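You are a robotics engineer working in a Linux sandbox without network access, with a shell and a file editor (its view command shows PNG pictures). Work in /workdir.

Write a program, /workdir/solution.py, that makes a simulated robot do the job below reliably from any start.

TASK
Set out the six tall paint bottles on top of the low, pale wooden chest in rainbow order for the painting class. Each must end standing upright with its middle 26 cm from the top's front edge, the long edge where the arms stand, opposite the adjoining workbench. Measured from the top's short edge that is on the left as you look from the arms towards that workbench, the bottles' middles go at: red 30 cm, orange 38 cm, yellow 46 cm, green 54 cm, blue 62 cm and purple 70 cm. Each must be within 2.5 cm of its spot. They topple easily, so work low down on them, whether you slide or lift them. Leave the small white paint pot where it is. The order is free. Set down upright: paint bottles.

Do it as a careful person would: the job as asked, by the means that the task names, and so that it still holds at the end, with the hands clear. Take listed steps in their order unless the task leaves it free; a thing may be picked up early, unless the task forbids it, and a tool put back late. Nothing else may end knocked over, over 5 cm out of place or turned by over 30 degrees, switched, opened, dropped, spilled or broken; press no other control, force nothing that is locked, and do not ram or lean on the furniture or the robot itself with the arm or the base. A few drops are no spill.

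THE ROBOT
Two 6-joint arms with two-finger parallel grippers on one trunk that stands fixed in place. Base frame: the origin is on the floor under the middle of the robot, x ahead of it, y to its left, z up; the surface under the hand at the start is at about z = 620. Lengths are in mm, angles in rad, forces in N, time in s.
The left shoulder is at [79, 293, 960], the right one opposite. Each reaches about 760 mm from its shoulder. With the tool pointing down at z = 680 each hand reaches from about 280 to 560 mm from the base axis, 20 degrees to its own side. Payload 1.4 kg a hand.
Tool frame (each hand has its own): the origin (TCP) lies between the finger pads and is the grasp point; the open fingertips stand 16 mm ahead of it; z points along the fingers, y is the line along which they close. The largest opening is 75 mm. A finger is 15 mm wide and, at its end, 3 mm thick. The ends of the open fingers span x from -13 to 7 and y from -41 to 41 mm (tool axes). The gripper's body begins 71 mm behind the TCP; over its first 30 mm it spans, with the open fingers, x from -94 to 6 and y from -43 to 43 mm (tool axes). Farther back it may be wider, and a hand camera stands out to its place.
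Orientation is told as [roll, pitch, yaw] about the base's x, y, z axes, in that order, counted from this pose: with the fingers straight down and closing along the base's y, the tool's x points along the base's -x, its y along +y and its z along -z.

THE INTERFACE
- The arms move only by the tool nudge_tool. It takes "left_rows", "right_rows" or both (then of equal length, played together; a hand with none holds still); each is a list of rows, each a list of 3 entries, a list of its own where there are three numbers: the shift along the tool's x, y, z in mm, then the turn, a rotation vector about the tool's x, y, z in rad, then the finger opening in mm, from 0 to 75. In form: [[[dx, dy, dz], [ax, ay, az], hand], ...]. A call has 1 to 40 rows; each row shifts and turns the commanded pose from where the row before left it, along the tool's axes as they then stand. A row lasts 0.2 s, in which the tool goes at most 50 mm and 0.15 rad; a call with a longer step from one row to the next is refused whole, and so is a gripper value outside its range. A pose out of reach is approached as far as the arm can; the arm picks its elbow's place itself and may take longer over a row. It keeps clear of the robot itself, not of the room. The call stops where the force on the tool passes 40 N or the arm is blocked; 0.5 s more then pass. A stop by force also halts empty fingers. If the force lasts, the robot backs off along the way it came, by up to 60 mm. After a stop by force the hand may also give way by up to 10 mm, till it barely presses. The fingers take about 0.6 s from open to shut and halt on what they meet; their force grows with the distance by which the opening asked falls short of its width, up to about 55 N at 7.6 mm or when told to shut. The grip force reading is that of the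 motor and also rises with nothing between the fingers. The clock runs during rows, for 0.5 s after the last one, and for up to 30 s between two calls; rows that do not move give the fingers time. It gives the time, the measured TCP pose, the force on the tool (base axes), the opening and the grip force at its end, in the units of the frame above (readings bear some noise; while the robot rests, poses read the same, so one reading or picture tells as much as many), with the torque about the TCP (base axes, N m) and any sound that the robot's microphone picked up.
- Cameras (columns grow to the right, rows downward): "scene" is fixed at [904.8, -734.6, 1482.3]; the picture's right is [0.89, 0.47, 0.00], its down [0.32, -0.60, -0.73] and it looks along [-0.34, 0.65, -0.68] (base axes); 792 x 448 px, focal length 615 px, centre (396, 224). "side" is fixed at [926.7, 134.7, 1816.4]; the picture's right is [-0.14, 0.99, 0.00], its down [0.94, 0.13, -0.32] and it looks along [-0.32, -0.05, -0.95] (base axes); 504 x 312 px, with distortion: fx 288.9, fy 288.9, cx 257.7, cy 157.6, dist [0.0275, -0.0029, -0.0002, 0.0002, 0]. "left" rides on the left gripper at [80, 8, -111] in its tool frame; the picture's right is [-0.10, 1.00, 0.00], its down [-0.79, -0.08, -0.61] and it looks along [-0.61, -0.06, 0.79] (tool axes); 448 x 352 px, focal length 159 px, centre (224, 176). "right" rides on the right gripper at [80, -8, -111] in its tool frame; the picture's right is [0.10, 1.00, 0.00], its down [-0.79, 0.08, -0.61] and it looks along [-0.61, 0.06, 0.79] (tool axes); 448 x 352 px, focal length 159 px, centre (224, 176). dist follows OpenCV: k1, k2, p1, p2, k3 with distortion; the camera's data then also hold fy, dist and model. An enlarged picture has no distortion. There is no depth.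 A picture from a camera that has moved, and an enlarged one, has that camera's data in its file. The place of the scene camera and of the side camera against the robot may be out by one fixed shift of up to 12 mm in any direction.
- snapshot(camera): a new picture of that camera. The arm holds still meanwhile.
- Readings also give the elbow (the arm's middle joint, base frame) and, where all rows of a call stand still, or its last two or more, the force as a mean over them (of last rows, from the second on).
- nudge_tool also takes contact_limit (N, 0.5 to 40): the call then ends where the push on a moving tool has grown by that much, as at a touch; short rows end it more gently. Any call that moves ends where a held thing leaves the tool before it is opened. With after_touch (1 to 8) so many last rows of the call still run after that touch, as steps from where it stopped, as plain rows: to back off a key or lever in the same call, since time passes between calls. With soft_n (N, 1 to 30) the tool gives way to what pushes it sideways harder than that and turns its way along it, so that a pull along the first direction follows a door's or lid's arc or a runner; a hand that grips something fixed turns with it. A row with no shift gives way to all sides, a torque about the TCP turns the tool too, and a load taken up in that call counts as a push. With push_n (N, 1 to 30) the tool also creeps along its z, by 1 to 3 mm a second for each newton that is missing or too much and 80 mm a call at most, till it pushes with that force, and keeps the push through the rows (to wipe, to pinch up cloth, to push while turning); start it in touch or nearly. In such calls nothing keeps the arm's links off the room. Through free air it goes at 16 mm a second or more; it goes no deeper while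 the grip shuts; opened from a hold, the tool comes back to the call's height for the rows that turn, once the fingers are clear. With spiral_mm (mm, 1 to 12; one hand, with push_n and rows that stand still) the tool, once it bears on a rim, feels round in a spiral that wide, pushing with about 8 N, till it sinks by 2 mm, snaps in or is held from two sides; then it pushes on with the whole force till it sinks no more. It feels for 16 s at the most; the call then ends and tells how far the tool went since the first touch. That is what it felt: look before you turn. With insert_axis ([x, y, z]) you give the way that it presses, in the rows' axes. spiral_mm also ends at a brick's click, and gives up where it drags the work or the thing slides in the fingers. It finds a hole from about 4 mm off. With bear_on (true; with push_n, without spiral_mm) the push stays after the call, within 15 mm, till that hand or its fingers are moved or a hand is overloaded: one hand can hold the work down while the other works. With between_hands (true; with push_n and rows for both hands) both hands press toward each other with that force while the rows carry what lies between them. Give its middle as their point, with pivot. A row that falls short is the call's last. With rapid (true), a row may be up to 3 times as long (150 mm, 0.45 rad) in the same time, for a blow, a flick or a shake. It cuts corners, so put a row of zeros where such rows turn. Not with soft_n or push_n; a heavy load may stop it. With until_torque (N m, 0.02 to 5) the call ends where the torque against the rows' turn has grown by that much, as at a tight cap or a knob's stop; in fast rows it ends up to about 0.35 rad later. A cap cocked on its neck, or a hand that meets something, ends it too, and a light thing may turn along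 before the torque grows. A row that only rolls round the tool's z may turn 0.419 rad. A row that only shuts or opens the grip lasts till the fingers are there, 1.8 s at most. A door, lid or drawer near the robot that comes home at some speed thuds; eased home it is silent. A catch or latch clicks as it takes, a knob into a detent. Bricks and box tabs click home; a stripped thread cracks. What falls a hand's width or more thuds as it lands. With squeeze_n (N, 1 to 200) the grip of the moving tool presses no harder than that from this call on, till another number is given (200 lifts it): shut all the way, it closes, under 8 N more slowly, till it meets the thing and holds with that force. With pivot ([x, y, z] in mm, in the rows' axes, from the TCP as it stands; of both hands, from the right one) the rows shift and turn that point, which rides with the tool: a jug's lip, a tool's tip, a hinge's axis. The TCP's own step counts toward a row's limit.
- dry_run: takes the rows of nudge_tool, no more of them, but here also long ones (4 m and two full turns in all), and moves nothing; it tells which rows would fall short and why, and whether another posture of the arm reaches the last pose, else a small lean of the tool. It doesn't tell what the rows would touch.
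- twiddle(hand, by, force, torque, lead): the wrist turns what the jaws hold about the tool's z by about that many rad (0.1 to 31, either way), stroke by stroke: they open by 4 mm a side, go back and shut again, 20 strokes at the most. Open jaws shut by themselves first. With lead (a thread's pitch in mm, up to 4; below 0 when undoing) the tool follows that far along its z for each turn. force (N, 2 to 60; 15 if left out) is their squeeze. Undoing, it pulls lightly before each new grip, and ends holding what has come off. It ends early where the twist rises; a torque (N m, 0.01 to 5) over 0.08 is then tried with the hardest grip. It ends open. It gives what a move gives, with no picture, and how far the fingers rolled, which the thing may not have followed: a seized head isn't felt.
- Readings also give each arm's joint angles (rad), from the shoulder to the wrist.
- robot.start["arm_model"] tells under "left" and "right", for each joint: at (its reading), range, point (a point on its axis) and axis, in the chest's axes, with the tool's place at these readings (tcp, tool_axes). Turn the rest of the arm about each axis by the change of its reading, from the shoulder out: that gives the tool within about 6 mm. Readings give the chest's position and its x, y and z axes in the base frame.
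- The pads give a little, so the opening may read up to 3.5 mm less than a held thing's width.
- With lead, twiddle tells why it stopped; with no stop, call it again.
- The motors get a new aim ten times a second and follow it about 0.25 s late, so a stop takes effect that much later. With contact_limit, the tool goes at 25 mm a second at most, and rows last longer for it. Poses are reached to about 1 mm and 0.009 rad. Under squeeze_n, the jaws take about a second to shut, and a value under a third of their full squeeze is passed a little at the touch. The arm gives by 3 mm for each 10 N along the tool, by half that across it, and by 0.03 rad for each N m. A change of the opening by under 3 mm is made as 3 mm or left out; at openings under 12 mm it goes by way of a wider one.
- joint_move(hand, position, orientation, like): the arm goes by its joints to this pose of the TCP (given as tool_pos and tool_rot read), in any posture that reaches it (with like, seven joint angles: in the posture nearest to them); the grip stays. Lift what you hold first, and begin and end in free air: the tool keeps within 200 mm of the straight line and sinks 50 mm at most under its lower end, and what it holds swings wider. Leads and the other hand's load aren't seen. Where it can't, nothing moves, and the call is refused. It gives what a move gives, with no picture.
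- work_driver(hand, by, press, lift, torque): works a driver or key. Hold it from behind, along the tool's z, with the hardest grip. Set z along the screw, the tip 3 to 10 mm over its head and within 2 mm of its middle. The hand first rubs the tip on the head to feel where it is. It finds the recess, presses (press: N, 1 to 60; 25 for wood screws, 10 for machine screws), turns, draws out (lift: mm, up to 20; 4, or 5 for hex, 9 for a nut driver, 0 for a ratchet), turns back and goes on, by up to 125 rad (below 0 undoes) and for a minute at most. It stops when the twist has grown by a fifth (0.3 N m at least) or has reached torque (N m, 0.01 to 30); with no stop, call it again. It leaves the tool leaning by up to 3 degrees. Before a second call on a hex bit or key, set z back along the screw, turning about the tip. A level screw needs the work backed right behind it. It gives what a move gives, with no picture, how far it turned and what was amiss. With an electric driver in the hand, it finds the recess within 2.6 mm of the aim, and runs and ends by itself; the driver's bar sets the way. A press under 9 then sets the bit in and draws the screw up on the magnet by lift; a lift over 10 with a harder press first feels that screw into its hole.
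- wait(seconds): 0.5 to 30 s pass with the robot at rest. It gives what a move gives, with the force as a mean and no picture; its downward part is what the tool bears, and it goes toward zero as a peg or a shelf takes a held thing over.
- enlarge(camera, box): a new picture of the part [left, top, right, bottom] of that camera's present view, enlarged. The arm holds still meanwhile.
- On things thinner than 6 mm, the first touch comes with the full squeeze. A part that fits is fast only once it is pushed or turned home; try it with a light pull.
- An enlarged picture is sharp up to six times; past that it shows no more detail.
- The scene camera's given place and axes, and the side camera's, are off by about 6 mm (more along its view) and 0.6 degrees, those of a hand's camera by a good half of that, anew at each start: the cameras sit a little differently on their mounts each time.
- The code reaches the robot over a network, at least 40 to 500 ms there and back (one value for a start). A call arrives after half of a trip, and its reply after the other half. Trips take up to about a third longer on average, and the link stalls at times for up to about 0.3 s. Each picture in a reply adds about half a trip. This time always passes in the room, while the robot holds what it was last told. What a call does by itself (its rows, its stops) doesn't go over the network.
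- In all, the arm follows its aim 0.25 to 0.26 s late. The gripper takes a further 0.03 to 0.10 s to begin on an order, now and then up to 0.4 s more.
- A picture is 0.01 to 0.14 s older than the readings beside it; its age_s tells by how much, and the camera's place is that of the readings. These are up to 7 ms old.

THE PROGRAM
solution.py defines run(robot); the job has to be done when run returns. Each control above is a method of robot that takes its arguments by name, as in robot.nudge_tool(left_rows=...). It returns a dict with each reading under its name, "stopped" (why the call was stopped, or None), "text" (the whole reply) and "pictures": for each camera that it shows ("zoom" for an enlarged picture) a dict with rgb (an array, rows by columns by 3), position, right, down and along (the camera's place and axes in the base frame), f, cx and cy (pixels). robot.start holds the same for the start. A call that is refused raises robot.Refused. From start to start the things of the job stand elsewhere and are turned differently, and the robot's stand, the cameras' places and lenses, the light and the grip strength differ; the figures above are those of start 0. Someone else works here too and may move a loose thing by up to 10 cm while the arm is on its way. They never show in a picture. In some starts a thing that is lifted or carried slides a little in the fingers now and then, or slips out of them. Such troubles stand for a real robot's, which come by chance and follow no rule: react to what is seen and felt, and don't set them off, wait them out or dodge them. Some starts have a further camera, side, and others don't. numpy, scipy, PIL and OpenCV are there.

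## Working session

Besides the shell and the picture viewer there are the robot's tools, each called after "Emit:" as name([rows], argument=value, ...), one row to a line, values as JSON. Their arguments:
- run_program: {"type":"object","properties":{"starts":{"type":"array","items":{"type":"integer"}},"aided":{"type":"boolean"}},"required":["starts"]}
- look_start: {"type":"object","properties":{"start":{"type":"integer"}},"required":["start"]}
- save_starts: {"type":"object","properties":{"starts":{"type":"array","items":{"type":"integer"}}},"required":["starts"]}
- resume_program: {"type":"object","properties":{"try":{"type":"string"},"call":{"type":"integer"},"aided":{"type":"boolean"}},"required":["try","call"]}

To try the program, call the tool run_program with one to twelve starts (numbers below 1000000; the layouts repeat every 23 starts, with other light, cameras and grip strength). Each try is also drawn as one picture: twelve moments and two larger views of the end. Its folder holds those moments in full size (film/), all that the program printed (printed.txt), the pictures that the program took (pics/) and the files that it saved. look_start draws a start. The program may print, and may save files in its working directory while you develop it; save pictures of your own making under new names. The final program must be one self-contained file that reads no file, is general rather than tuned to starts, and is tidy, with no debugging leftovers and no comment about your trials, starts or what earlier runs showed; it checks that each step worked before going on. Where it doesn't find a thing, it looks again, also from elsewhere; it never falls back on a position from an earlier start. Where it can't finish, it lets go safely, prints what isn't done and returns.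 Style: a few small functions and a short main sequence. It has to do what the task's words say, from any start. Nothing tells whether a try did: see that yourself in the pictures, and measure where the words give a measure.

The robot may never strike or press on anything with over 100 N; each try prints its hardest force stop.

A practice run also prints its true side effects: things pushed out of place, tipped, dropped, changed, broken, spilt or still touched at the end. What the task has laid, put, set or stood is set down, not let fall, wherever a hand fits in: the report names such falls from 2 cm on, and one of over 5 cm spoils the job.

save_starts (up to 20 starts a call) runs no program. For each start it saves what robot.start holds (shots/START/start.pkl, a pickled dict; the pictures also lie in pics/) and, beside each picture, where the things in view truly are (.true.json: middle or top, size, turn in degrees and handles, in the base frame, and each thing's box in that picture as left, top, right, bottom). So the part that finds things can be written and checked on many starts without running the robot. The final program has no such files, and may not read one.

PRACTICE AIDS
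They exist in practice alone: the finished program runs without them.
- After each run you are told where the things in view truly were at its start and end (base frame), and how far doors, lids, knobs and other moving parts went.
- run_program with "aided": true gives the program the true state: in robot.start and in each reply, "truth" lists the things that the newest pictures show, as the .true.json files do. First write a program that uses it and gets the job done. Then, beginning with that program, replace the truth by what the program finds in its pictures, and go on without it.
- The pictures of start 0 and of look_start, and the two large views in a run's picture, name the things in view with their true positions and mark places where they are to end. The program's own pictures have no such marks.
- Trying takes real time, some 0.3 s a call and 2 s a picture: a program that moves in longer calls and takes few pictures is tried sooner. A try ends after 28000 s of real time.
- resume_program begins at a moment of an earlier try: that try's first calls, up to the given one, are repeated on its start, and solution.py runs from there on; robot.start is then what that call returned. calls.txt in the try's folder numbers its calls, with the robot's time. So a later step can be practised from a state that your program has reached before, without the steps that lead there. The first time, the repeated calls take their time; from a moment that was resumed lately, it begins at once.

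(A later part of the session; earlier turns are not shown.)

View /workdir/runs/013_start13/film.png

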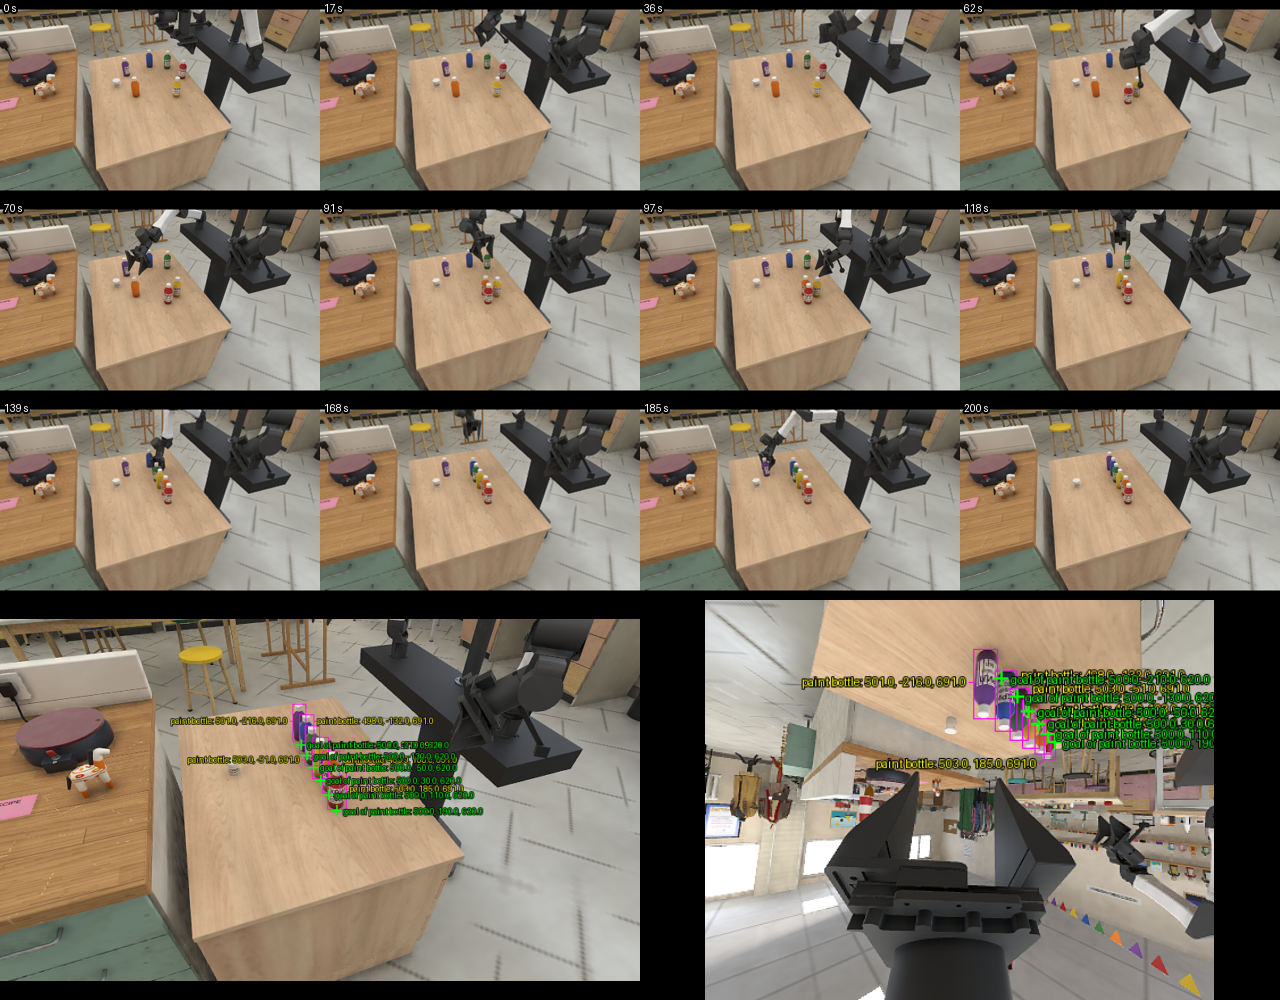

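Emit:
run_program(starts=[0,1,2,5,9,21,10,12,19,4,17,3], aided=true)

```text
start 0: the program ran to its end; ended at 231 s after 130 calls; force stops 0; side effects: none; picture: runs/014_start0/film.png
truly, at the start (base frame, mm): paint bottle middle [363.0, 83.0, 691.0], turned -101.0 degrees; plan chest top top [600.0, 40.0, 620.0], turned -90.0 degrees; paint bottle middle [670.0, 234.0, 691.0], turned -79.0 degrees; paint bottle middle [390.0, 242.0, 691.0], turned -165.0 degrees; paint bottle middle [324.0, -25.0, 691.0], turned 161.0 degrees; paint bottle middle [471.0, -192.0, 691.0], turned -146.0 degrees; paint bottle middle [592.0, -20.0, 691.0], turned -151.0 degrees; top plan chest drawer middle [531.0, 40.0, 532.0], slid to 0.0 (shut 0.0, open 613.0)
truly, at the end (base frame, mm): paint bottle middle [504.0, 236.0, 691.0], turned -100.0 degrees; plan chest top top [600.0, 40.0, 620.0], turned -90.0 degrees; paint bottle middle [502.0, 161.0, 691.0], turned -82.0 degrees; paint bottle middle [503.0, 80.0, 691.0], turned -172.0 degrees; paint bottle middle [503.0, 1.0, 691.0], turned 72.0 degrees; paint bottle middle [498.0, -78.0, 691.0], turned -120.0 degrees; paint bottle middle [505.0, -160.0, 691.0], turned -168.0 degrees
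truly, parts that move: top plan chest drawer slides from 0 (shut) to 613 (open) mm: 0 at the start, 0 to 0 on the way, 0 at the end; second plan chest drawer slides from 0 (shut) to 613 (open) mm: 0 at the start, 0 to 0 on the way, 0 at the end; third plan chest drawer slides from 0 (shut) to 613 (open) mm: 0 at the start, 0 to 0 on the way, 0 at the end

start 1: the program ran to its end; ended at 211 s after 148 calls; force stops 0; side effects: none; picture: runs/014_start1/film.png
truly, at the start (base frame, mm): paint bottle middle [342.0, 156.0, 691.0], turned -68.0 degrees; plan chest top top [600.0, -60.0, 620.0], turned -90.0 degrees; paint bottle middle [626.0, 200.0, 691.0], turned -129.0 degrees; paint bottle middle [325.0, 243.0, 691.0], turned 105.0 degrees; paint bottle middle [388.0, -79.0, 691.0], turned -157.0 degrees; paint bottle middle [424.0, -222.0, 691.0], turned 109.0 degrees; paint bottle middle [597.0, 88.0, 691.0], turned 74.0 degrees; top plan chest drawer middle [531.0, -60.0, 532.0], slid to 0.0 (shut 0.0, open 613.0)
truly, at the end (base frame, mm): paint bottle middle [505.0, 135.0, 691.0], turned -67.0 degrees; plan chest top top [600.0, -60.0, 620.0], turned -90.0 degrees; paint bottle middle [502.0, 61.0, 691.0], turned -128.0 degrees; paint bottle middle [497.0, -18.0, 691.0], turned 105.0 degrees; paint bottle middle [504.0, -110.0, 691.0], turned -63.0 degrees; paint bottle middle [506.0, -182.0, 691.0], turned 116.0 degrees; paint bottle middle [505.0, -261.0, 691.0], turned 142.0 degrees
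truly, parts that move: top plan chest drawer slides from 0 (shut) to 613 (open) mm: 0 at the start, 0 to 0 on the way, 0 at the end; second plan chest drawer slides from 0 (shut) to 613 (open) mm: 0 at the start, 0 to 0 on the way, 0 at the end; third plan chest drawer slides from 0 (shut) to 613 (open) mm: 0 at the start, 0 to 0 on the way, 0 at the end; fourth plan chest drawer slides from 0 (shut) to 613 (open) mm: 0 at the start, 0 to 0 on the way, 0 at the end

start 2: the program ran to its end; ended at 475 s after 422 calls; force stops 0; side effects: acrylic tipped; acrylic tipped; picture: runs/014_start2/film.png
truly, at the start (base frame, mm): paint bottle middle [398.0, -143.0, 691.0], turned -48.0 degrees; plan chest top top [600.0, -10.0, 620.0], turned -90.0 degrees; paint bottle middle [583.0, -58.0, 691.0], turned 66.0 degrees; paint bottle middle [415.0, -24.0, 691.0], turned 7.0 degrees; paint bottle middle [405.0, -272.0, 691.0], turned -65.0 degrees; paint bottle middle [369.0, -456.0, 691.0], turned -138.0 degrees; paint bottle middle [554.0, -271.0, 691.0], turned -35.0 degrees; top plan chest drawer middle [531.0, -10.0, 532.0], slid to 0.0 (shut 0.0, open 613.0)
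truly, at the end (base frame, mm): paint bottle middle [550.0, -70.0, 646.0], turned -149.0 degrees; plan chest top top [600.0, -10.0, 620.0], turned -90.0 degrees; paint bottle middle [500.0, 108.0, 691.0], turned 65.0 degrees; paint bottle middle [504.0, 27.0, 691.0], turned 37.0 degrees; paint bottle middle [413.0, -368.0, 646.0], turned 0.0 degrees; paint bottle middle [503.0, -129.0, 691.0], turned -86.0 degrees; paint bottle middle [493.0, -214.0, 691.0], turned -28.0 degrees
truly, parts that move: top plan chest drawer slides from 0 (shut) to 613 (open) mm: 0 at the start, 0 to 0 on the way, 0 at the end
Trying anew: the red bottle does not stand under the hand.
Trying anew: the red bottle does not stand under the hand.
Trying anew: the green bottle does not stand under the hand.
Trying anew: the green bottle does not stand under the hand.
Trying anew: the green bottle does not stand under the hand.
Trying anew: the green bottle does not stand under the hand.
Trying anew: the green bottle does not stand under the hand.
Trying anew: the red bottle does not stand under the hand.
Trying anew: the red bottle does not stand under the hand.
Trying anew: the red bottle does not stand under the hand.
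Not done: the red bottle is not seen standing upright.
Not done: the green bottle is not seen standing upright.

start 5: the program ran to its end; ended at 169 s after 129 calls; force stops 0; side effects: none; picture: runs/014_start5/film.png
truly, at the start (base frame, mm): paint bottle middle [465.0, -50.0, 691.0], turned -17.0 degrees; plan chest top top [600.0, -60.0, 620.0], turned -90.0 degrees; paint bottle middle [698.0, -34.0, 691.0], turned -120.0 degrees; paint bottle middle [413.0, 50.0, 691.0], turned -49.0 degrees; paint bottle middle [310.0, -237.0, 691.0], turned 171.0 degrees; paint bottle middle [447.0, -416.0, 691.0], turned 157.0 degrees; paint bottle middle [589.0, -347.0, 691.0], turned -65.0 degrees; top plan chest drawer middle [531.0, -60.0, 532.0], slid to 0.0 (shut 0.0, open 613.0)
truly, at the end (base frame, mm): paint bottle middle [507.0, 140.0, 691.0], turned -67.0 degrees; plan chest top top [600.0, -60.0, 620.0], turned -90.0 degrees; paint bottle middle [510.0, 52.0, 691.0], turned -61.0 degrees; paint bottle middle [503.0, -21.0, 691.0], turned -27.0 degrees; paint bottle middle [503.0, -97.0, 691.0], turned 178.0 degrees; paint bottle middle [504.0, -180.0, 691.0], turned 165.0 degrees; paint bottle middle [502.0, -262.0, 691.0], turned -66.0 degrees
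truly, parts that move: top plan chest drawer slides from 0 (shut) to 613 (open) mm: 0 at the start, 0 to 0 on the way, 0 at the end; second plan chest drawer slides from 0 (shut) to 613 (open) mm: 0 at the start, 0 to 0 on the way, 0 at the end

start 9: the program ran to its end; ended at 191 s after 129 calls; force stops 0; side effects: none; picture: runs/014_start9/film.png
truly, at the start (base frame, mm): paint bottle middle [376.0, 85.0, 691.0], turned 21.0 degrees; plan chest top top [600.0, -10.0, 620.0], turned -90.0 degrees; paint bottle middle [669.0, 226.0, 691.0], turned -148.0 degrees; paint bottle middle [341.0, 177.0, 691.0], turned 59.0 degrees; paint bottle middle [435.0, -77.0, 691.0], turned -40.0 degrees; paint bottle middle [443.0, -253.0, 691.0], turned 37.0 degrees; paint bottle middle [737.0, -119.0, 691.0], turned -87.0 degrees; top plan chest drawer middle [531.0, -10.0, 532.0], slid to 0.0 (shut 0.0, open 613.0)
truly, at the end (base frame, mm): paint bottle middle [499.0, 186.0, 691.0], turned 21.0 degrees; plan chest top top [600.0, -10.0, 620.0], turned -90.0 degrees; paint bottle middle [501.0, 111.0, 691.0], turned -149.0 degrees; paint bottle middle [504.0, 24.0, 691.0], turned 28.0 degrees; paint bottle middle [500.0, -55.0, 691.0], turned -34.0 degrees; paint bottle middle [507.0, -133.0, 691.0], turned 36.0 degrees; paint bottle middle [503.0, -213.0, 691.0], turned -59.0 degrees
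truly, parts that move: top plan chest drawer slides from 0 (shut) to 613 (open) mm: 0 at the start, 0 to 0 on the way, 0 at the end; second plan chest drawer slides from 0 (shut) to 613 (open) mm: 0 at the start, 0 to 0 on the way, 0 at the end

start 21: the program ran to its end; ended at 178 s after 130 calls; force stops 0; side effects: none; picture: runs/014_start21/film.png
truly, at the start (base frame, mm): paint bottle middle [409.0, -75.0, 691.0], turned -47.0 degrees; plan chest top top [600.0, -10.0, 620.0], turned -90.0 degrees; paint bottle middle [716.0, 55.0, 691.0], turned -60.0 degrees; paint bottle middle [403.0, 74.0, 691.0], turned -89.0 degrees; paint bottle middle [406.0, -178.0, 691.0], turned 123.0 degrees; paint bottle middle [441.0, -349.0, 691.0], turned 10.0 degrees; paint bottle middle [696.0, -273.0, 691.0], turned -85.0 degrees; top plan chest drawer middle [531.0, -10.0, 532.0], slid to 0.0 (shut 0.0, open 613.0)
truly, at the end (base frame, mm): paint bottle middle [505.0, 192.0, 691.0], turned -92.0 degrees; plan chest top top [600.0, -10.0, 620.0], turned -90.0 degrees; paint bottle middle [502.0, 109.0, 691.0], turned -93.0 degrees; paint bottle middle [499.0, 27.0, 691.0], turned -84.0 degrees; paint bottle middle [502.0, -53.0, 691.0], turned 152.0 degrees; paint bottle middle [504.0, -130.0, 691.0], turned 24.0 degrees; paint bottle middle [502.0, -209.0, 691.0], turned -71.0 degrees
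truly, parts that move: top plan chest drawer slides from 0 (shut) to 613 (open) mm: 0 at the start, 0 to 0 on the way, 0 at the end; second plan chest drawer slides from 0 (shut) to 613 (open) mm: 0 at the start, 0 to 0 on the way, 0 at the end; third plan chest drawer slides from 0 (shut) to 613 (open) mm: 0 at the start, 0 to 0 on the way, 0 at the end

start 10: the program ran to its end; ended at 228 s after 129 calls; force stops 0; side effects: none; picture: runs/014_start10/film.png
truly, at the start (base frame, mm): paint bottle middle [378.0, 208.0, 691.0], turned 11.0 degrees; plan chest top top [600.0, 40.0, 620.0], turned -90.0 degrees; paint bottle middle [741.0, 282.0, 691.0], turned 69.0 degrees; paint bottle middle [444.0, 422.0, 691.0], turned -48.0 degrees; paint bottle middle [408.0, 77.0, 691.0], turned 27.0 degrees; paint bottle middle [383.0, -3.0, 691.0], turned -98.0 degrees; paint bottle middle [703.0, 121.0, 691.0], turned -169.0 degrees; top plan chest drawer middle [531.0, 40.0, 532.0], slid to 0.0 (shut 0.0, open 613.0)
truly, at the end (base frame, mm): paint bottle middle [506.0, 240.0, 691.0], turned 10.0 degrees; plan chest top top [600.0, 40.0, 620.0], turned -90.0 degrees; paint bottle middle [498.0, 164.0, 691.0], turned 23.0 degrees; paint bottle middle [501.0, 82.0, 691.0], turned -64.0 degrees; paint bottle middle [501.0, -6.0, 691.0], turned -24.0 degrees; paint bottle middle [500.0, -78.0, 691.0], turned 143.0 degrees; paint bottle middle [504.0, -156.0, 691.0], turned -175.0 degrees
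truly, parts that move: top plan chest drawer slides from 0 (shut) to 613 (open) mm: 0 at the start, 0 to 0 on the way, 0 at the end; second plan chest drawer slides from 0 (shut) to 613 (open) mm: 0 at the start, 0 to 0 on the way, 0 at the end; third plan chest drawer slides from 0 (shut) to 613 (open) mm: 0 at the start, 0 to 0 on the way, 0 at the end

start 12: the program ran to its end; ended at 198 s after 132 calls; force stops 0; side effects: none; picture: runs/014_start12/film.png
truly, at the start (base frame, mm): paint bottle middle [437.0, 69.0, 691.0], turned 3.0 degrees; plan chest top top [600.0, -60.0, 620.0], turned -90.0 degrees; paint bottle middle [598.0, 169.0, 691.0], turned -151.0 degrees; paint bottle middle [333.0, 204.0, 691.0], turned 174.0 degrees; paint bottle middle [421.0, -36.0, 691.0], turned 37.0 degrees; paint bottle middle [283.0, -207.0, 691.0], turned -58.0 degrees; paint bottle middle [582.0, -10.0, 691.0], turned 10.0 degrees; top plan chest drawer middle [531.0, -60.0, 532.0], slid to 0.0 (shut 0.0, open 613.0)
truly, at the end (base frame, mm): paint bottle middle [501.0, 137.0, 691.0], turned 0.0 degrees; plan chest top top [600.0, -60.0, 620.0], turned -90.0 degrees; paint bottle middle [505.0, 62.0, 691.0], turned -27.0 degrees; paint bottle middle [506.0, -26.0, 691.0], turned 135.0 degrees; paint bottle middle [503.0, -105.0, 691.0], turned 22.0 degrees; paint bottle middle [506.0, -181.0, 691.0], turned -58.0 degrees; paint bottle middle [505.0, -267.0, 691.0], turned 79.0 degrees
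truly, parts that move: top plan chest drawer slides from 0 (shut) to 613 (open) mm: 0 at the start, 0 to 0 on the way, 0 at the end; second plan chest drawer slides from 0 (shut) to 613 (open) mm: 0 at the start, 0 to 0 on the way, 0 at the end; third plan chest drawer slides from 0 (shut) to 613 (open) mm: 0 at the start, 0 to 0 on the way, 0 at the end

start 19: the program ran to its end; ended at 248 s after 178 calls; force stops 0; side effects: none; picture: runs/014_start19/film.png
truly, at the start (base frame, mm): paint bottle middle [454.0, 2.0, 691.0], turned -134.0 degrees; plan chest top top [600.0, -10.0, 620.0], turned -90.0 degrees; paint bottle middle [726.0, 140.0, 691.0], turned 151.0 degrees; paint bottle middle [421.0, 123.0, 691.0], turned 166.0 degrees; paint bottle middle [386.0, -102.0, 691.0], turned -95.0 degrees; paint bottle middle [493.0, -209.0, 691.0], turned 71.0 degrees; paint bottle middle [641.0, -70.0, 691.0], turned 153.0 degrees; top plan chest drawer middle [531.0, -10.0, 532.0], slid to 0.0 (shut 0.0, open 613.0)
truly, at the end (base frame, mm): paint bottle middle [502.0, 187.0, 691.0], turned -177.0 degrees; plan chest top top [600.0, -10.0, 620.0], turned -90.0 degrees; paint bottle middle [502.0, 116.0, 691.0], turned 108.0 degrees; paint bottle middle [503.0, 30.0, 691.0], turned 166.0 degrees; paint bottle middle [504.0, -47.0, 691.0], turned 179.0 degrees; paint bottle middle [498.0, -130.0, 691.0], turned 67.0 degrees; paint bottle middle [499.0, -207.0, 691.0], turned 148.0 degrees
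truly, parts that move: top plan chest drawer slides from 0 (shut) to 613 (open) mm: 0 at the start, 0 to 0 on the way, 0 at the end; second plan chest drawer slides from 0 (shut) to 613 (open) mm: 0 at the start, 0 to 0 on the way, 0 at the end
Trying anew: things are not where they were.

start 4: the program ran to its end; ended at 267 s after 162 calls; force stops 0; side effects: none; picture: runs/014_start4/film.png
truly, at the start (base frame, mm): paint bottle middle [497.0, 135.0, 691.0], turned 77.0 degrees; plan chest top top [650.0, 40.0, 620.0], turned -90.0 degrees; paint bottle middle [684.0, 159.0, 691.0], turned 90.0 degrees; paint bottle middle [472.0, 270.0, 691.0], turned 3.0 degrees; paint bottle middle [362.0, 34.0, 691.0], turned -157.0 degrees; paint bottle middle [397.0, -140.0, 691.0], turned -7.0 degrees; paint bottle middle [698.0, -78.0, 691.0], turned -129.0 degrees
truly, at the end (base frame, mm): paint bottle middle [552.0, 249.0, 691.0], turned 140.0 degrees; plan chest top top [650.0, 40.0, 620.0], turned -90.0 degrees; paint bottle middle [549.0, 168.0, 691.0], turned 109.0 degrees; paint bottle middle [550.0, 90.0, 691.0], turned 88.0 degrees; paint bottle middle [552.0, 0.0, 691.0], turned -180.0 degrees; paint bottle middle [555.0, -77.0, 691.0], turned -7.0 degrees; paint bottle middle [550.0, -162.0, 691.0], turned -118.0 degrees
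truly, parts that move: top plan chest drawer slides from 0 (shut) to 613 (open) mm: 0 at the start, 0 to 0 on the way, 0 at the end; second plan chest drawer slides from 0 (shut) to 613 (open) mm: 0 at the start, 0 to 0 on the way, 0 at the end; third plan chest drawer slides from 0 (shut) to 613 (open) mm: 0 at the start, 0 to 0 on the way, 0 at the end; fourth plan chest drawer slides from 0 (shut) to 613 (open) mm: 0 at the start, 0 to 0 on the way, 0 at the end

start 17: the program ran to its end; ended at 175 s after 132 calls; force stops 0; side effects: none; picture: runs/014_start17/film.png
truly, at the start (base frame, mm): paint bottle middle [434.0, 216.0, 691.0], turned -5.0 degrees; plan chest top top [600.0, -10.0, 620.0], turned -90.0 degrees; paint bottle middle [646.0, 319.0, 691.0], turned 106.0 degrees; paint bottle middle [370.0, 363.0, 691.0], turned 93.0 degrees; paint bottle middle [402.0, 15.0, 691.0], turned -78.0 degrees; paint bottle middle [322.0, -132.0, 691.0], turned 60.0 degrees; paint bottle middle [635.0, 59.0, 691.0], turned 57.0 degrees; top plan chest drawer middle [531.0, -10.0, 532.0], slid to 0.0 (shut 0.0, open 613.0)
truly, at the end (base frame, mm): paint bottle middle [502.0, 193.0, 691.0], turned -7.0 degrees; plan chest top top [600.0, -10.0, 620.0], turned -90.0 degrees; paint bottle middle [504.0, 113.0, 691.0], turned 62.0 degrees; paint bottle middle [504.0, 32.0, 691.0], turned 48.0 degrees; paint bottle middle [502.0, -51.0, 691.0], turned -78.0 degrees; paint bottle middle [504.0, -129.0, 691.0], turned 60.0 degrees; paint bottle middle [505.0, -209.0, 691.0], turned 115.0 degrees
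truly, parts that move: top plan chest drawer slides from 0 (shut) to 613 (open) mm: 0 at the start, 0 to 0 on the way, 0 at the end; second plan chest drawer slides from 0 (shut) to 613 (open) mm: 0 at the start, 0 to 0 on the way, 0 at the end

start 3: the program ran to its end; ended at 229 s after 130 calls; force stops 0; side effects: none; picture: runs/014_start3/film.png
truly, at the start (base frame, mm): paint bottle middle [287.0, 192.0, 691.0], turned -99.0 degrees; plan chest top top [600.0, -10.0, 620.0], turned -90.0 degrees; paint bottle middle [641.0, 305.0, 691.0], turned 89.0 degrees; paint bottle middle [376.0, 328.0, 691.0], turned -171.0 degrees; paint bottle middle [365.0, 155.0, 691.0], turned 104.0 degrees; paint bottle middle [365.0, -59.0, 691.0], turned 59.0 degrees; paint bottle middle [602.0, -35.0, 691.0], turned 121.0 degrees; top plan chest drawer middle [531.0, -10.0, 532.0], slid to 0.0 (shut 0.0, open 613.0); paint pot middle [780.0, 183.0, 646.0], turned 180.0 degrees
truly, at the end (base frame, mm): paint bottle middle [503.0, 192.0, 691.0], turned -106.0 degrees; plan chest top top [600.0, -10.0, 620.0], turned -90.0 degrees; paint bottle middle [505.0, 110.0, 691.0], turned 82.0 degrees; paint bottle middle [503.0, 30.0, 691.0], turned 167.0 degrees; paint bottle middle [503.0, -53.0, 691.0], turned 111.0 degrees; paint bottle middle [499.0, -127.0, 691.0], turned 59.0 degrees; paint bottle middle [497.0, -210.0, 691.0], turned 115.0 degrees
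truly, parts that move: top plan chest drawer slides from 0 (shut) to 613 (open) mm: 0 at the start, 0 to 0 on the way, 0 at the end; second plan chest drawer slides from 0 (shut) to 613 (open) mm: 0 at the start, 0 to 0 on the way, 0 at the end
```

```bash
cd /workdir && head -90 runs/014_start2/log.txt | cut -c1-190; grep -n '!!MOVED\|TROUBLE\|REFUSED' runs/014_*/log.txt | grep -v start2/ | cut -c1-160
```

```text
look 27 seen 898659 jump [0. 0. 0. 0. 0. 0.] miss [348. 185. 102. 242. 354.  80.] pot [ 772. -138.] off [-8.4  0. ] err [0. 2. 1. 0. 4. 1.]
MOVE red left  12 [ 389.5 -142.9] [492.6 189.8] [-15.  -82.5] 39 mingap 32
  28 34.7 joint l 0 tcp [ 383.8 -141.4  899.6] F [-1.  3.  1.] w 75.1 rel 6,-0 tilt 0 foot 0 
  29 36.2 nudge l 4 tcp [ 386.  -145.6  806.3] F [-1.  3.  2.] w 75.1 rel 3,3 tilt 0 foot 0 
look 32 seen 221223 jump [1. 1. 1. 0. 1. 1.] miss [349. 186. 101. 242. 354.  81.] pot [ 772. -138.] off [-8.1  0.2] err [2. 1. 1. 0. 3. 1.]
  34 43.9 nudge l 6 tcp [ 384.8 -143.1  675.3] F [-2.  4.  3.] w 75.1 rel 5,2 tilt 0 foot 0 
  35 46.2 nudge l 2 tcp [ 385.6 -144.8  676.5] F [-0.  2.  2.] w 50.3 rel 3,4 tilt 0 foot 0 
  grip 56.5 2.5 shift [-1.2 -1.3]
  36 48.5 nudge l 40 tcp [ 349.7 -127.4  676.8] F [ 0. -3. -2.] w 50.3 rel 2,1 tilt 1 foot 0 
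  37 50.7 nudge l 7 tcp [354.8 -61.8 676.1] F [-1. -3. -1.] w 50.3 rel 2,1 tilt 3 foot 0 
  38 51.6 nudge l 40 tcp [354.8 -61.8 676.1] F [-0. -2.  0.] w 50.3 rel 2,1 tilt 3 foot 0 
  39 52.5 nudge l 30 tcp [354.8 -61.8 676.1] F [ 0. -2.  1.] w 50.3 rel 2,1 tilt 3 foot 0 
  40 53.8 nudge l 2 tcp [352.4 -55.9 671.2] F [-1. -2. -2.] w 63.2 rel 10,-6 tilt 0 foot 0 
  !!MOVED 41 paint bottle [409.0, -153.0, 646.0] tilt 90 47
  !!MOVED 41 paint bottle [428.0, -39.0, 691.0] tilt 0 20
  !!MOVED 41 paint bottle [413.0, -368.0, 646.0] tilt 90 106
  41 56.2 nudge l 21 tcp [ 446.7 -267.9  709.5] F [-1.  1. -1.] w 63.2 
look 45 seen 021024 jump [ 0.  1. 18.  0.  0.  0.] miss [288. 187. 101. 242. 355.  81.] pot [ 772. -138.] off [-8.9  0.6] err [67.  1.  1. 96.  3.  2.]
MOVE red left  12 [356.6 -63.3] [493.2 190.5] [22.5 22.5] 26 mingap 15
  46 60.1 joint l 0 tcp [353.2 -65.8 891.7] F [ 2. -7.  1.] w 63.2 
  47 61.6 nudge l 4 tcp [354.8 -68.9 807.7] F [-0.  1.  2.] w 75.1 
look 50 seen 022023 jump [0. 1. 1. 0. 0. 0.] miss [288. 186. 101. 242. 355.  81.] pot [ 772. -138.] off [-8.6  0.9] err [68.  0.  1. 95.  3.  1.]
  52 64.6 nudge l 2 tcp [355.6 -68.4 808.4] F [-0.  0.  2.] w 75.1 
  53 66.7 nudge l 7 tcp [354.8 -67.1 885.2] F [ 1.  2. -3.] w 75.1 
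TROUBLE the red bottle does not stand under the hand
look 58 seen 033034 jump [0. 1. 1. 0. 1. 2.] miss [287. 186. 101. 242. 354.  81.] pot [ 772. -138.] off [-7.  -0.3] err [66.  1.  0. 96.  3.  1.]
MOVE red right  12 [355.9   9.4] [493.  190.4] [-15.  15.] 19 mingap 27
  77 91.5 joint r 0 tcp [352.2  10.6 897.5] F [ 0. -2.  1.] w 75.1 
  78 93.0 nudge r 4 tcp [352.1  13.6 803.1] F [ 0. -2.  3.] w 75.1 
look 81 seen 122023 jump [5. 0. 2. 0. 1. 1.] miss [225. 186.  99. 242. 354.  81.] pot [ 772. -138.] off [-7.9  1.6] err [84.  1.  1. 95.  4.  2.]
  83 96.0 nudge r 2 tcp [352.4  13.3 801.3] F [ 0. -1.  2.] w 75.1 
  84 98.1 nudge r 7 tcp [352.3  11.5 889.8] F [ 0. -1. -2.] w 75.1 
TROUBLE the red bottle does not stand under the hand
look 89 seen 133034 jump [4. 1. 1. 0. 1. 1.] miss [223. 186.  99. 242. 354.  81.] pot [ 772. -138.] off [-7.9  1.8] err [87.  1.  1. 95.  4.  2.]
MOVE orange left  12 [573.4 -56.1] [492.  111.1] [-82.5 -82.5] 17 mingap 75
  108 122.6 joint l 0 tcp [569.7 -57.8 895.8] F [-11.   4.   1.] w 75.1 rel -1,6 tilt 0 foot 0 
  109 124.2 nudge l 4 tcp [574.3 -52.3 808.7] F [-3.  1.  2.] w 75.1 rel 4,0 tilt 0 foot 0 
look 112 seen 011023 jump [0. 1. 1. 0. 1. 1.] miss [222. 186. 101. 242. 354.  81.] pot [ 772. -138.] off [-10.1   1. ] err [87.  0.  0. 96.  3.  2.]
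  114 131.8 nudge l 6 tcp [576.7 -53.8 680.5] F [-6.  2.  3.] w 75.1 rel 3,-4 tilt 0 foot 0 
  115 134.1 nudge l 2 tcp [577.8 -55.4 681.3] F [-2.  1.  2.] w 50.3 rel 1,-5 tilt 0 foot 0 
  grip 61.3 2.7 shift [ 2.6 -2.3]
  116 138.4 nudge l 18 tcp [491.8 111.2 679.7] F [ 4. -1. -3.] w 50.3 rel 3,-2 tilt 0 foot 0 
  117 139.6 nudge l 2 tcp [491.4 112.9 679.2] F [ 1. -2. -0.] w 50.3 rel 4,-2 tilt 0 foot 0 
  118 140.7 nudge l 2 tcp [490.2 114.1 678.7] F [-2. -0.  1.] w 63.2 rel 5,-1 tilt 0 foot 0 
  119 142.8 nudge l 7 tcp [488.7 113.1 886.7] F [ 1.  0. -3.] w 63.2 rel 4,1 tilt 0 foot 0 
look 123 seen 023034 jump [1. 4. 2. 1. 2. 1.] miss [223.   3. 101. 243. 355.  81.] pot [ 772. -138.] off [-10.6  -0. ] err [87.  1.  2. 96.  3.  1.]
MOVE yellow right  12 [418.9 -40.1] [490.5  30.6] [105.   97.5] 9 mingap 26
  124 146.7 joint l 0 tcp [341.3 439.4 979.6] F [3. 3. 1.] w 63.2 
  125 148.4 joint r 0 tcp [420.6 -43.4 897.5] F [-4.  1.  1.] w 75.1 rel 5,2 tilt 0 foot 0 
  126 150.0 nudge r 4 tcp [423.  -42.1 805.1] F [ 4. -1.  0.] w 75.1 rel 4,5 tilt 0 foot 0 
look 129 seen 122033 jump [1. 0. 2. 0. 1. 1.] miss [222.   3.  99. 243. 354.  82.] pot [ 772. -144.] off [-10.4   0.6] err [86.  1.  1. 95.  3.  1.]
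  131 157.8 nudge r 6 tcp [418.9 -41.  676.8] F [-3. -2.  2.] w 75.1 rel 3,1 tilt 0 foot 0 
  132 160.1 nudge r 2 tcp [420.  -40.1 676.3] F [ 0. -1.  1.] w 50.3 rel 3,-0 tilt 0 foot 0 
  grip 56.3 5.5 shift [-1.8  4.9]
  133 162.6 nudge r 9 tcp [489.   21.6 677.9] F [-8. -3.  2.] w 50.3 rel 2,-1 tilt 1 foot 0 
  134 163.7 nudge r 2 tcp [493.6  25.9 677.2] F [-8. -4.  4.] w 50.3 rel 3,-0 tilt 0 foot 0 
  135 166.5 nudge r 2 tcp [494.6  24.8 677.8] F [1. 0. 0.] w 63.2 rel 3,1 tilt 0 foot 0 
  136 168.6 nudge r 7 tcp [495.3  23.2 884.7] F [-0.  2. -3.] w 63.2 rel 5,1 tilt 0 foot 0 
look 140 seen 122033 jump [1. 2. 5. 1. 1. 1.] miss [222.   4.   4. 243. 354.  82.] pot [ 766. -138.] off [-13.8   0. ] err [140.   0.   0.  96.   4.   3.]
MOVE green right  12 [ 393.1 -271.9] [489.1 -49. ] [52.5 67.5] 23 mingap 24
  141 172.6 joint r 0 tcp [ 390.7 -273.5  894.4] F [ 6. -3. -2.] w 63.2 
  142 174.1 nudge r 4 tcp [ 392.9 -275.3  803.9] F [ 1. -1.  4.] w 75.1 
look 145 seen 122033 jump [0. 1. 0. 0. 1. 0.] miss [222.   4.   4. 243. 354.  82.] pot [ 766. -138.] off [-13.9  -0.3] err [140.   0.   1.  97.   3.   3.]
  147 177.2 nudge r 2 tcp [ 394.7 -275.5  803.4] F [ 0. -0.  2.] w 75.1 
  148 179.2 nudge r 7 tcp [ 392.7 -274.2  890.5] F [ 0.  1. -3.] w 75.1 
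TROUBLE the green bottle does not stand under the hand
look 153 seen 133034 jump [0. 1. 0. 0. 1. 0.] miss [222.   5.   3. 243. 354.  81.] pot [ 772. -138.] off [-13.7  -0.2] err [139.   1.   1.  96.   5.   4.]
MOVE green left  8 [ 391.5 -271.9] [487.6 -49. ] [-22.5  30. ] 23 mingap 12
  172 204.1 joint l 0 tcp [ 383.9 -271.9  900. ] F [-5. 13. -2.] w 63.2 
  173 205.6 nudge l 4 tcp [ 386.9 -275.3  811.3] F [ 2. -6.  0.] w 73.4 
look 176 seen 011022 jump [0. 1. 1. 0. 0. 1.] miss [222.   3.   4. 243. 355.  81.] pot [ 766. -138.] off [-14.4   0.5] err [141.   0.   0.  96.   3.   2.]
  178 208.8 nudge l 2 tcp [ 389.1 -274.1  809.6] F [-1.  1.  2.] w 73.4 
  179 210.9 nudge l 7 tcp [ 388.2 -272.5  881.1] F [-0. -2. -2.] w 73.4 
TROUBLE the green bottle does not stand under the hand
look 184 seen 133034 jump [1. 2. 1. 0. 0. 0.] miss [222.   5.   3. 243. 354.  81.] pot [ 766. -138.] off [-14.8   0. ] err [141.   1.   1.  97.   4.   3.]
MOVE green right  12 [ 390.6 -271.2] [486.8 -48.4] [52.5 60. ] 23 mingap 25
  203 235.2 joint r 0 tcp [ 390.7 -276.5  894.4] F [-1.  0. -2.] w 75.1 
  204 236.7 nudge r 4 tcp [ 390.3 -275.6  802.8] F [ 1. -1.  4.] w 75.1 
look 207 seen 122022 jump [0. 1. 2. 0. 1. 1.] miss [222.   4.   4. 243. 354.  82.] pot [ 766. -138.] off [-15.7   0.5] err [141.   0.   1.  97.   3.   2.]
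  209 239.8 nudge r 2 tcp [ 391.6 -275.8  802.6] F [-1. -2.  3.] w 75.1 
  210 241.9 nudge r 7 tcp [ 389.8 -274.9  890. ] F [ 0.  1. -2.] w 75.1 
TROUBLE the green bottle does not stand under the hand
look 215 seen 133034 jump [0. 1. 0. 0. 0. 2.] miss [222.   5.   3. 243. 354.  81.] pot [ 766. -138.] off [-15.5   0.2] err [141.   1.   2.  97.   4.   3.]
MOVE green left  8 [ 390.  -271.1] [486.1 -48.2] [-22.5  30. ] 23 mingap 12
  234 266.2 joint l 0 tcp [ 381.7 -270.   899.9] F [-5. 14. -0.] w 73.4 
  235 267.8 nudge l 4 tcp [ 383.1 -273.3  809.1] F [ 2. -6.  1.] w 73.4 
look 238 seen 011023 jump [0. 1. 1. 0. 1. 0.] miss [222.   3.   4. 243. 354.  81.] pot [ 766. -138.] off [-15.9   1.3] err [142.   0.   0.  96.   2.   1.]
  240 270.9 nudge l 2 tcp [ 383.7 -271.9  806.9] F [-1. -1.  2.] w 73.4 
  241 273.0 nudge l 7 tcp [ 382.3 -269.1  880.9] F [ 1. -2. -2.] w 73.4 
TROUBLE the green bottle does not stand under the hand
runs/014_start0/log.txt:12:  !!MOVED 39 paint bottle [498.0, -78.0, 691.0] tilt 0 5
runs/014_start0/log.txt:50:  !!MOVED 88 paint bottle [502.0, 161.0, 691.0] tilt 0 2
runs/014_start0/log.txt:76:  !!MOVED 121 paint bottle [505.0, -160.0, 691.0] tilt 0 3
runs/014_start1/log.txt:26:  !!MOVED 57 paint bottle [504.0, -110.0, 691.0] tilt 0 2
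runs/014_start1/log.txt:65:  !!MOVED 107 paint bottle [497.0, -18.0, 691.0] tilt 0 5
runs/014_start10/log.txt:1:  !!MOVED 2 paint pot [780.0, 155.0, 646.0] tilt 0 95
runs/014_start10/log.txt:26:  !!MOVED 56 paint bottle [500.0, -78.0, 691.0] tilt 0 4
runs/014_start10/log.txt:51:  !!MOVED 88 paint bottle [501.0, 82.0, 691.0] tilt 0 5
runs/014_start10/log.txt:64:  !!MOVED 104 paint bottle [498.0, 164.0, 691.0] tilt 0 5
runs/014_start12/log.txt:51:  !!MOVED 90 paint bottle [501.0, 137.0, 691.0] tilt 0 4
runs/014_start12/log.txt:65:  !!MOVED 107 paint bottle [505.0, 62.0, 691.0] tilt 0 3
runs/014_start19/log.txt:12:  !!MOVED 39 paint bottle [498.0, -130.0, 691.0] tilt 0 6
runs/014_start19/log.txt:25:  !!MOVED 55 paint bottle [499.0, -207.0, 691.0] tilt 0 3
runs/014_start19/log.txt:39:  !!MOVED 72 paint bottle [393.0, 12.0, 691.0] tilt 0 32
runs/014_start19/log.txt:58:  !!MOVED 96 paint bottle [377.0, -177.0, 691.0] tilt 0 20
runs/014_start19/log.txt:64:TROUBLE things are not where they were
runs/014_start21/log.txt:12:  !!MOVED 39 paint bottle [502.0, 109.0, 691.0] tilt 0 4
runs/014_start4/log.txt:12:  !!MOVED 39 paint bottle [552.0, 249.0, 691.0] tilt 0 4
runs/014_start4/log.txt:25:  !!MOVED 55 paint bottle [549.0, 168.0, 691.0] tilt 0 2
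runs/014_start4/log.txt:39:  !!MOVED 72 paint bottle [550.0, 90.0, 691.0] tilt 0 3
runs/014_start4/log.txt:76:  !!MOVED 120 paint bottle [552.0, 0.0, 691.0] tilt 0 2
runs/014_start4/log.txt:102:  !!MOVED 153 paint bottle [550.0, -162.0, 691.0] tilt 0 3
runs/014_start9/log.txt:73:  !!MOVED 120 paint bottle [503.0, -213.0, 691.0] tilt 0 2
```

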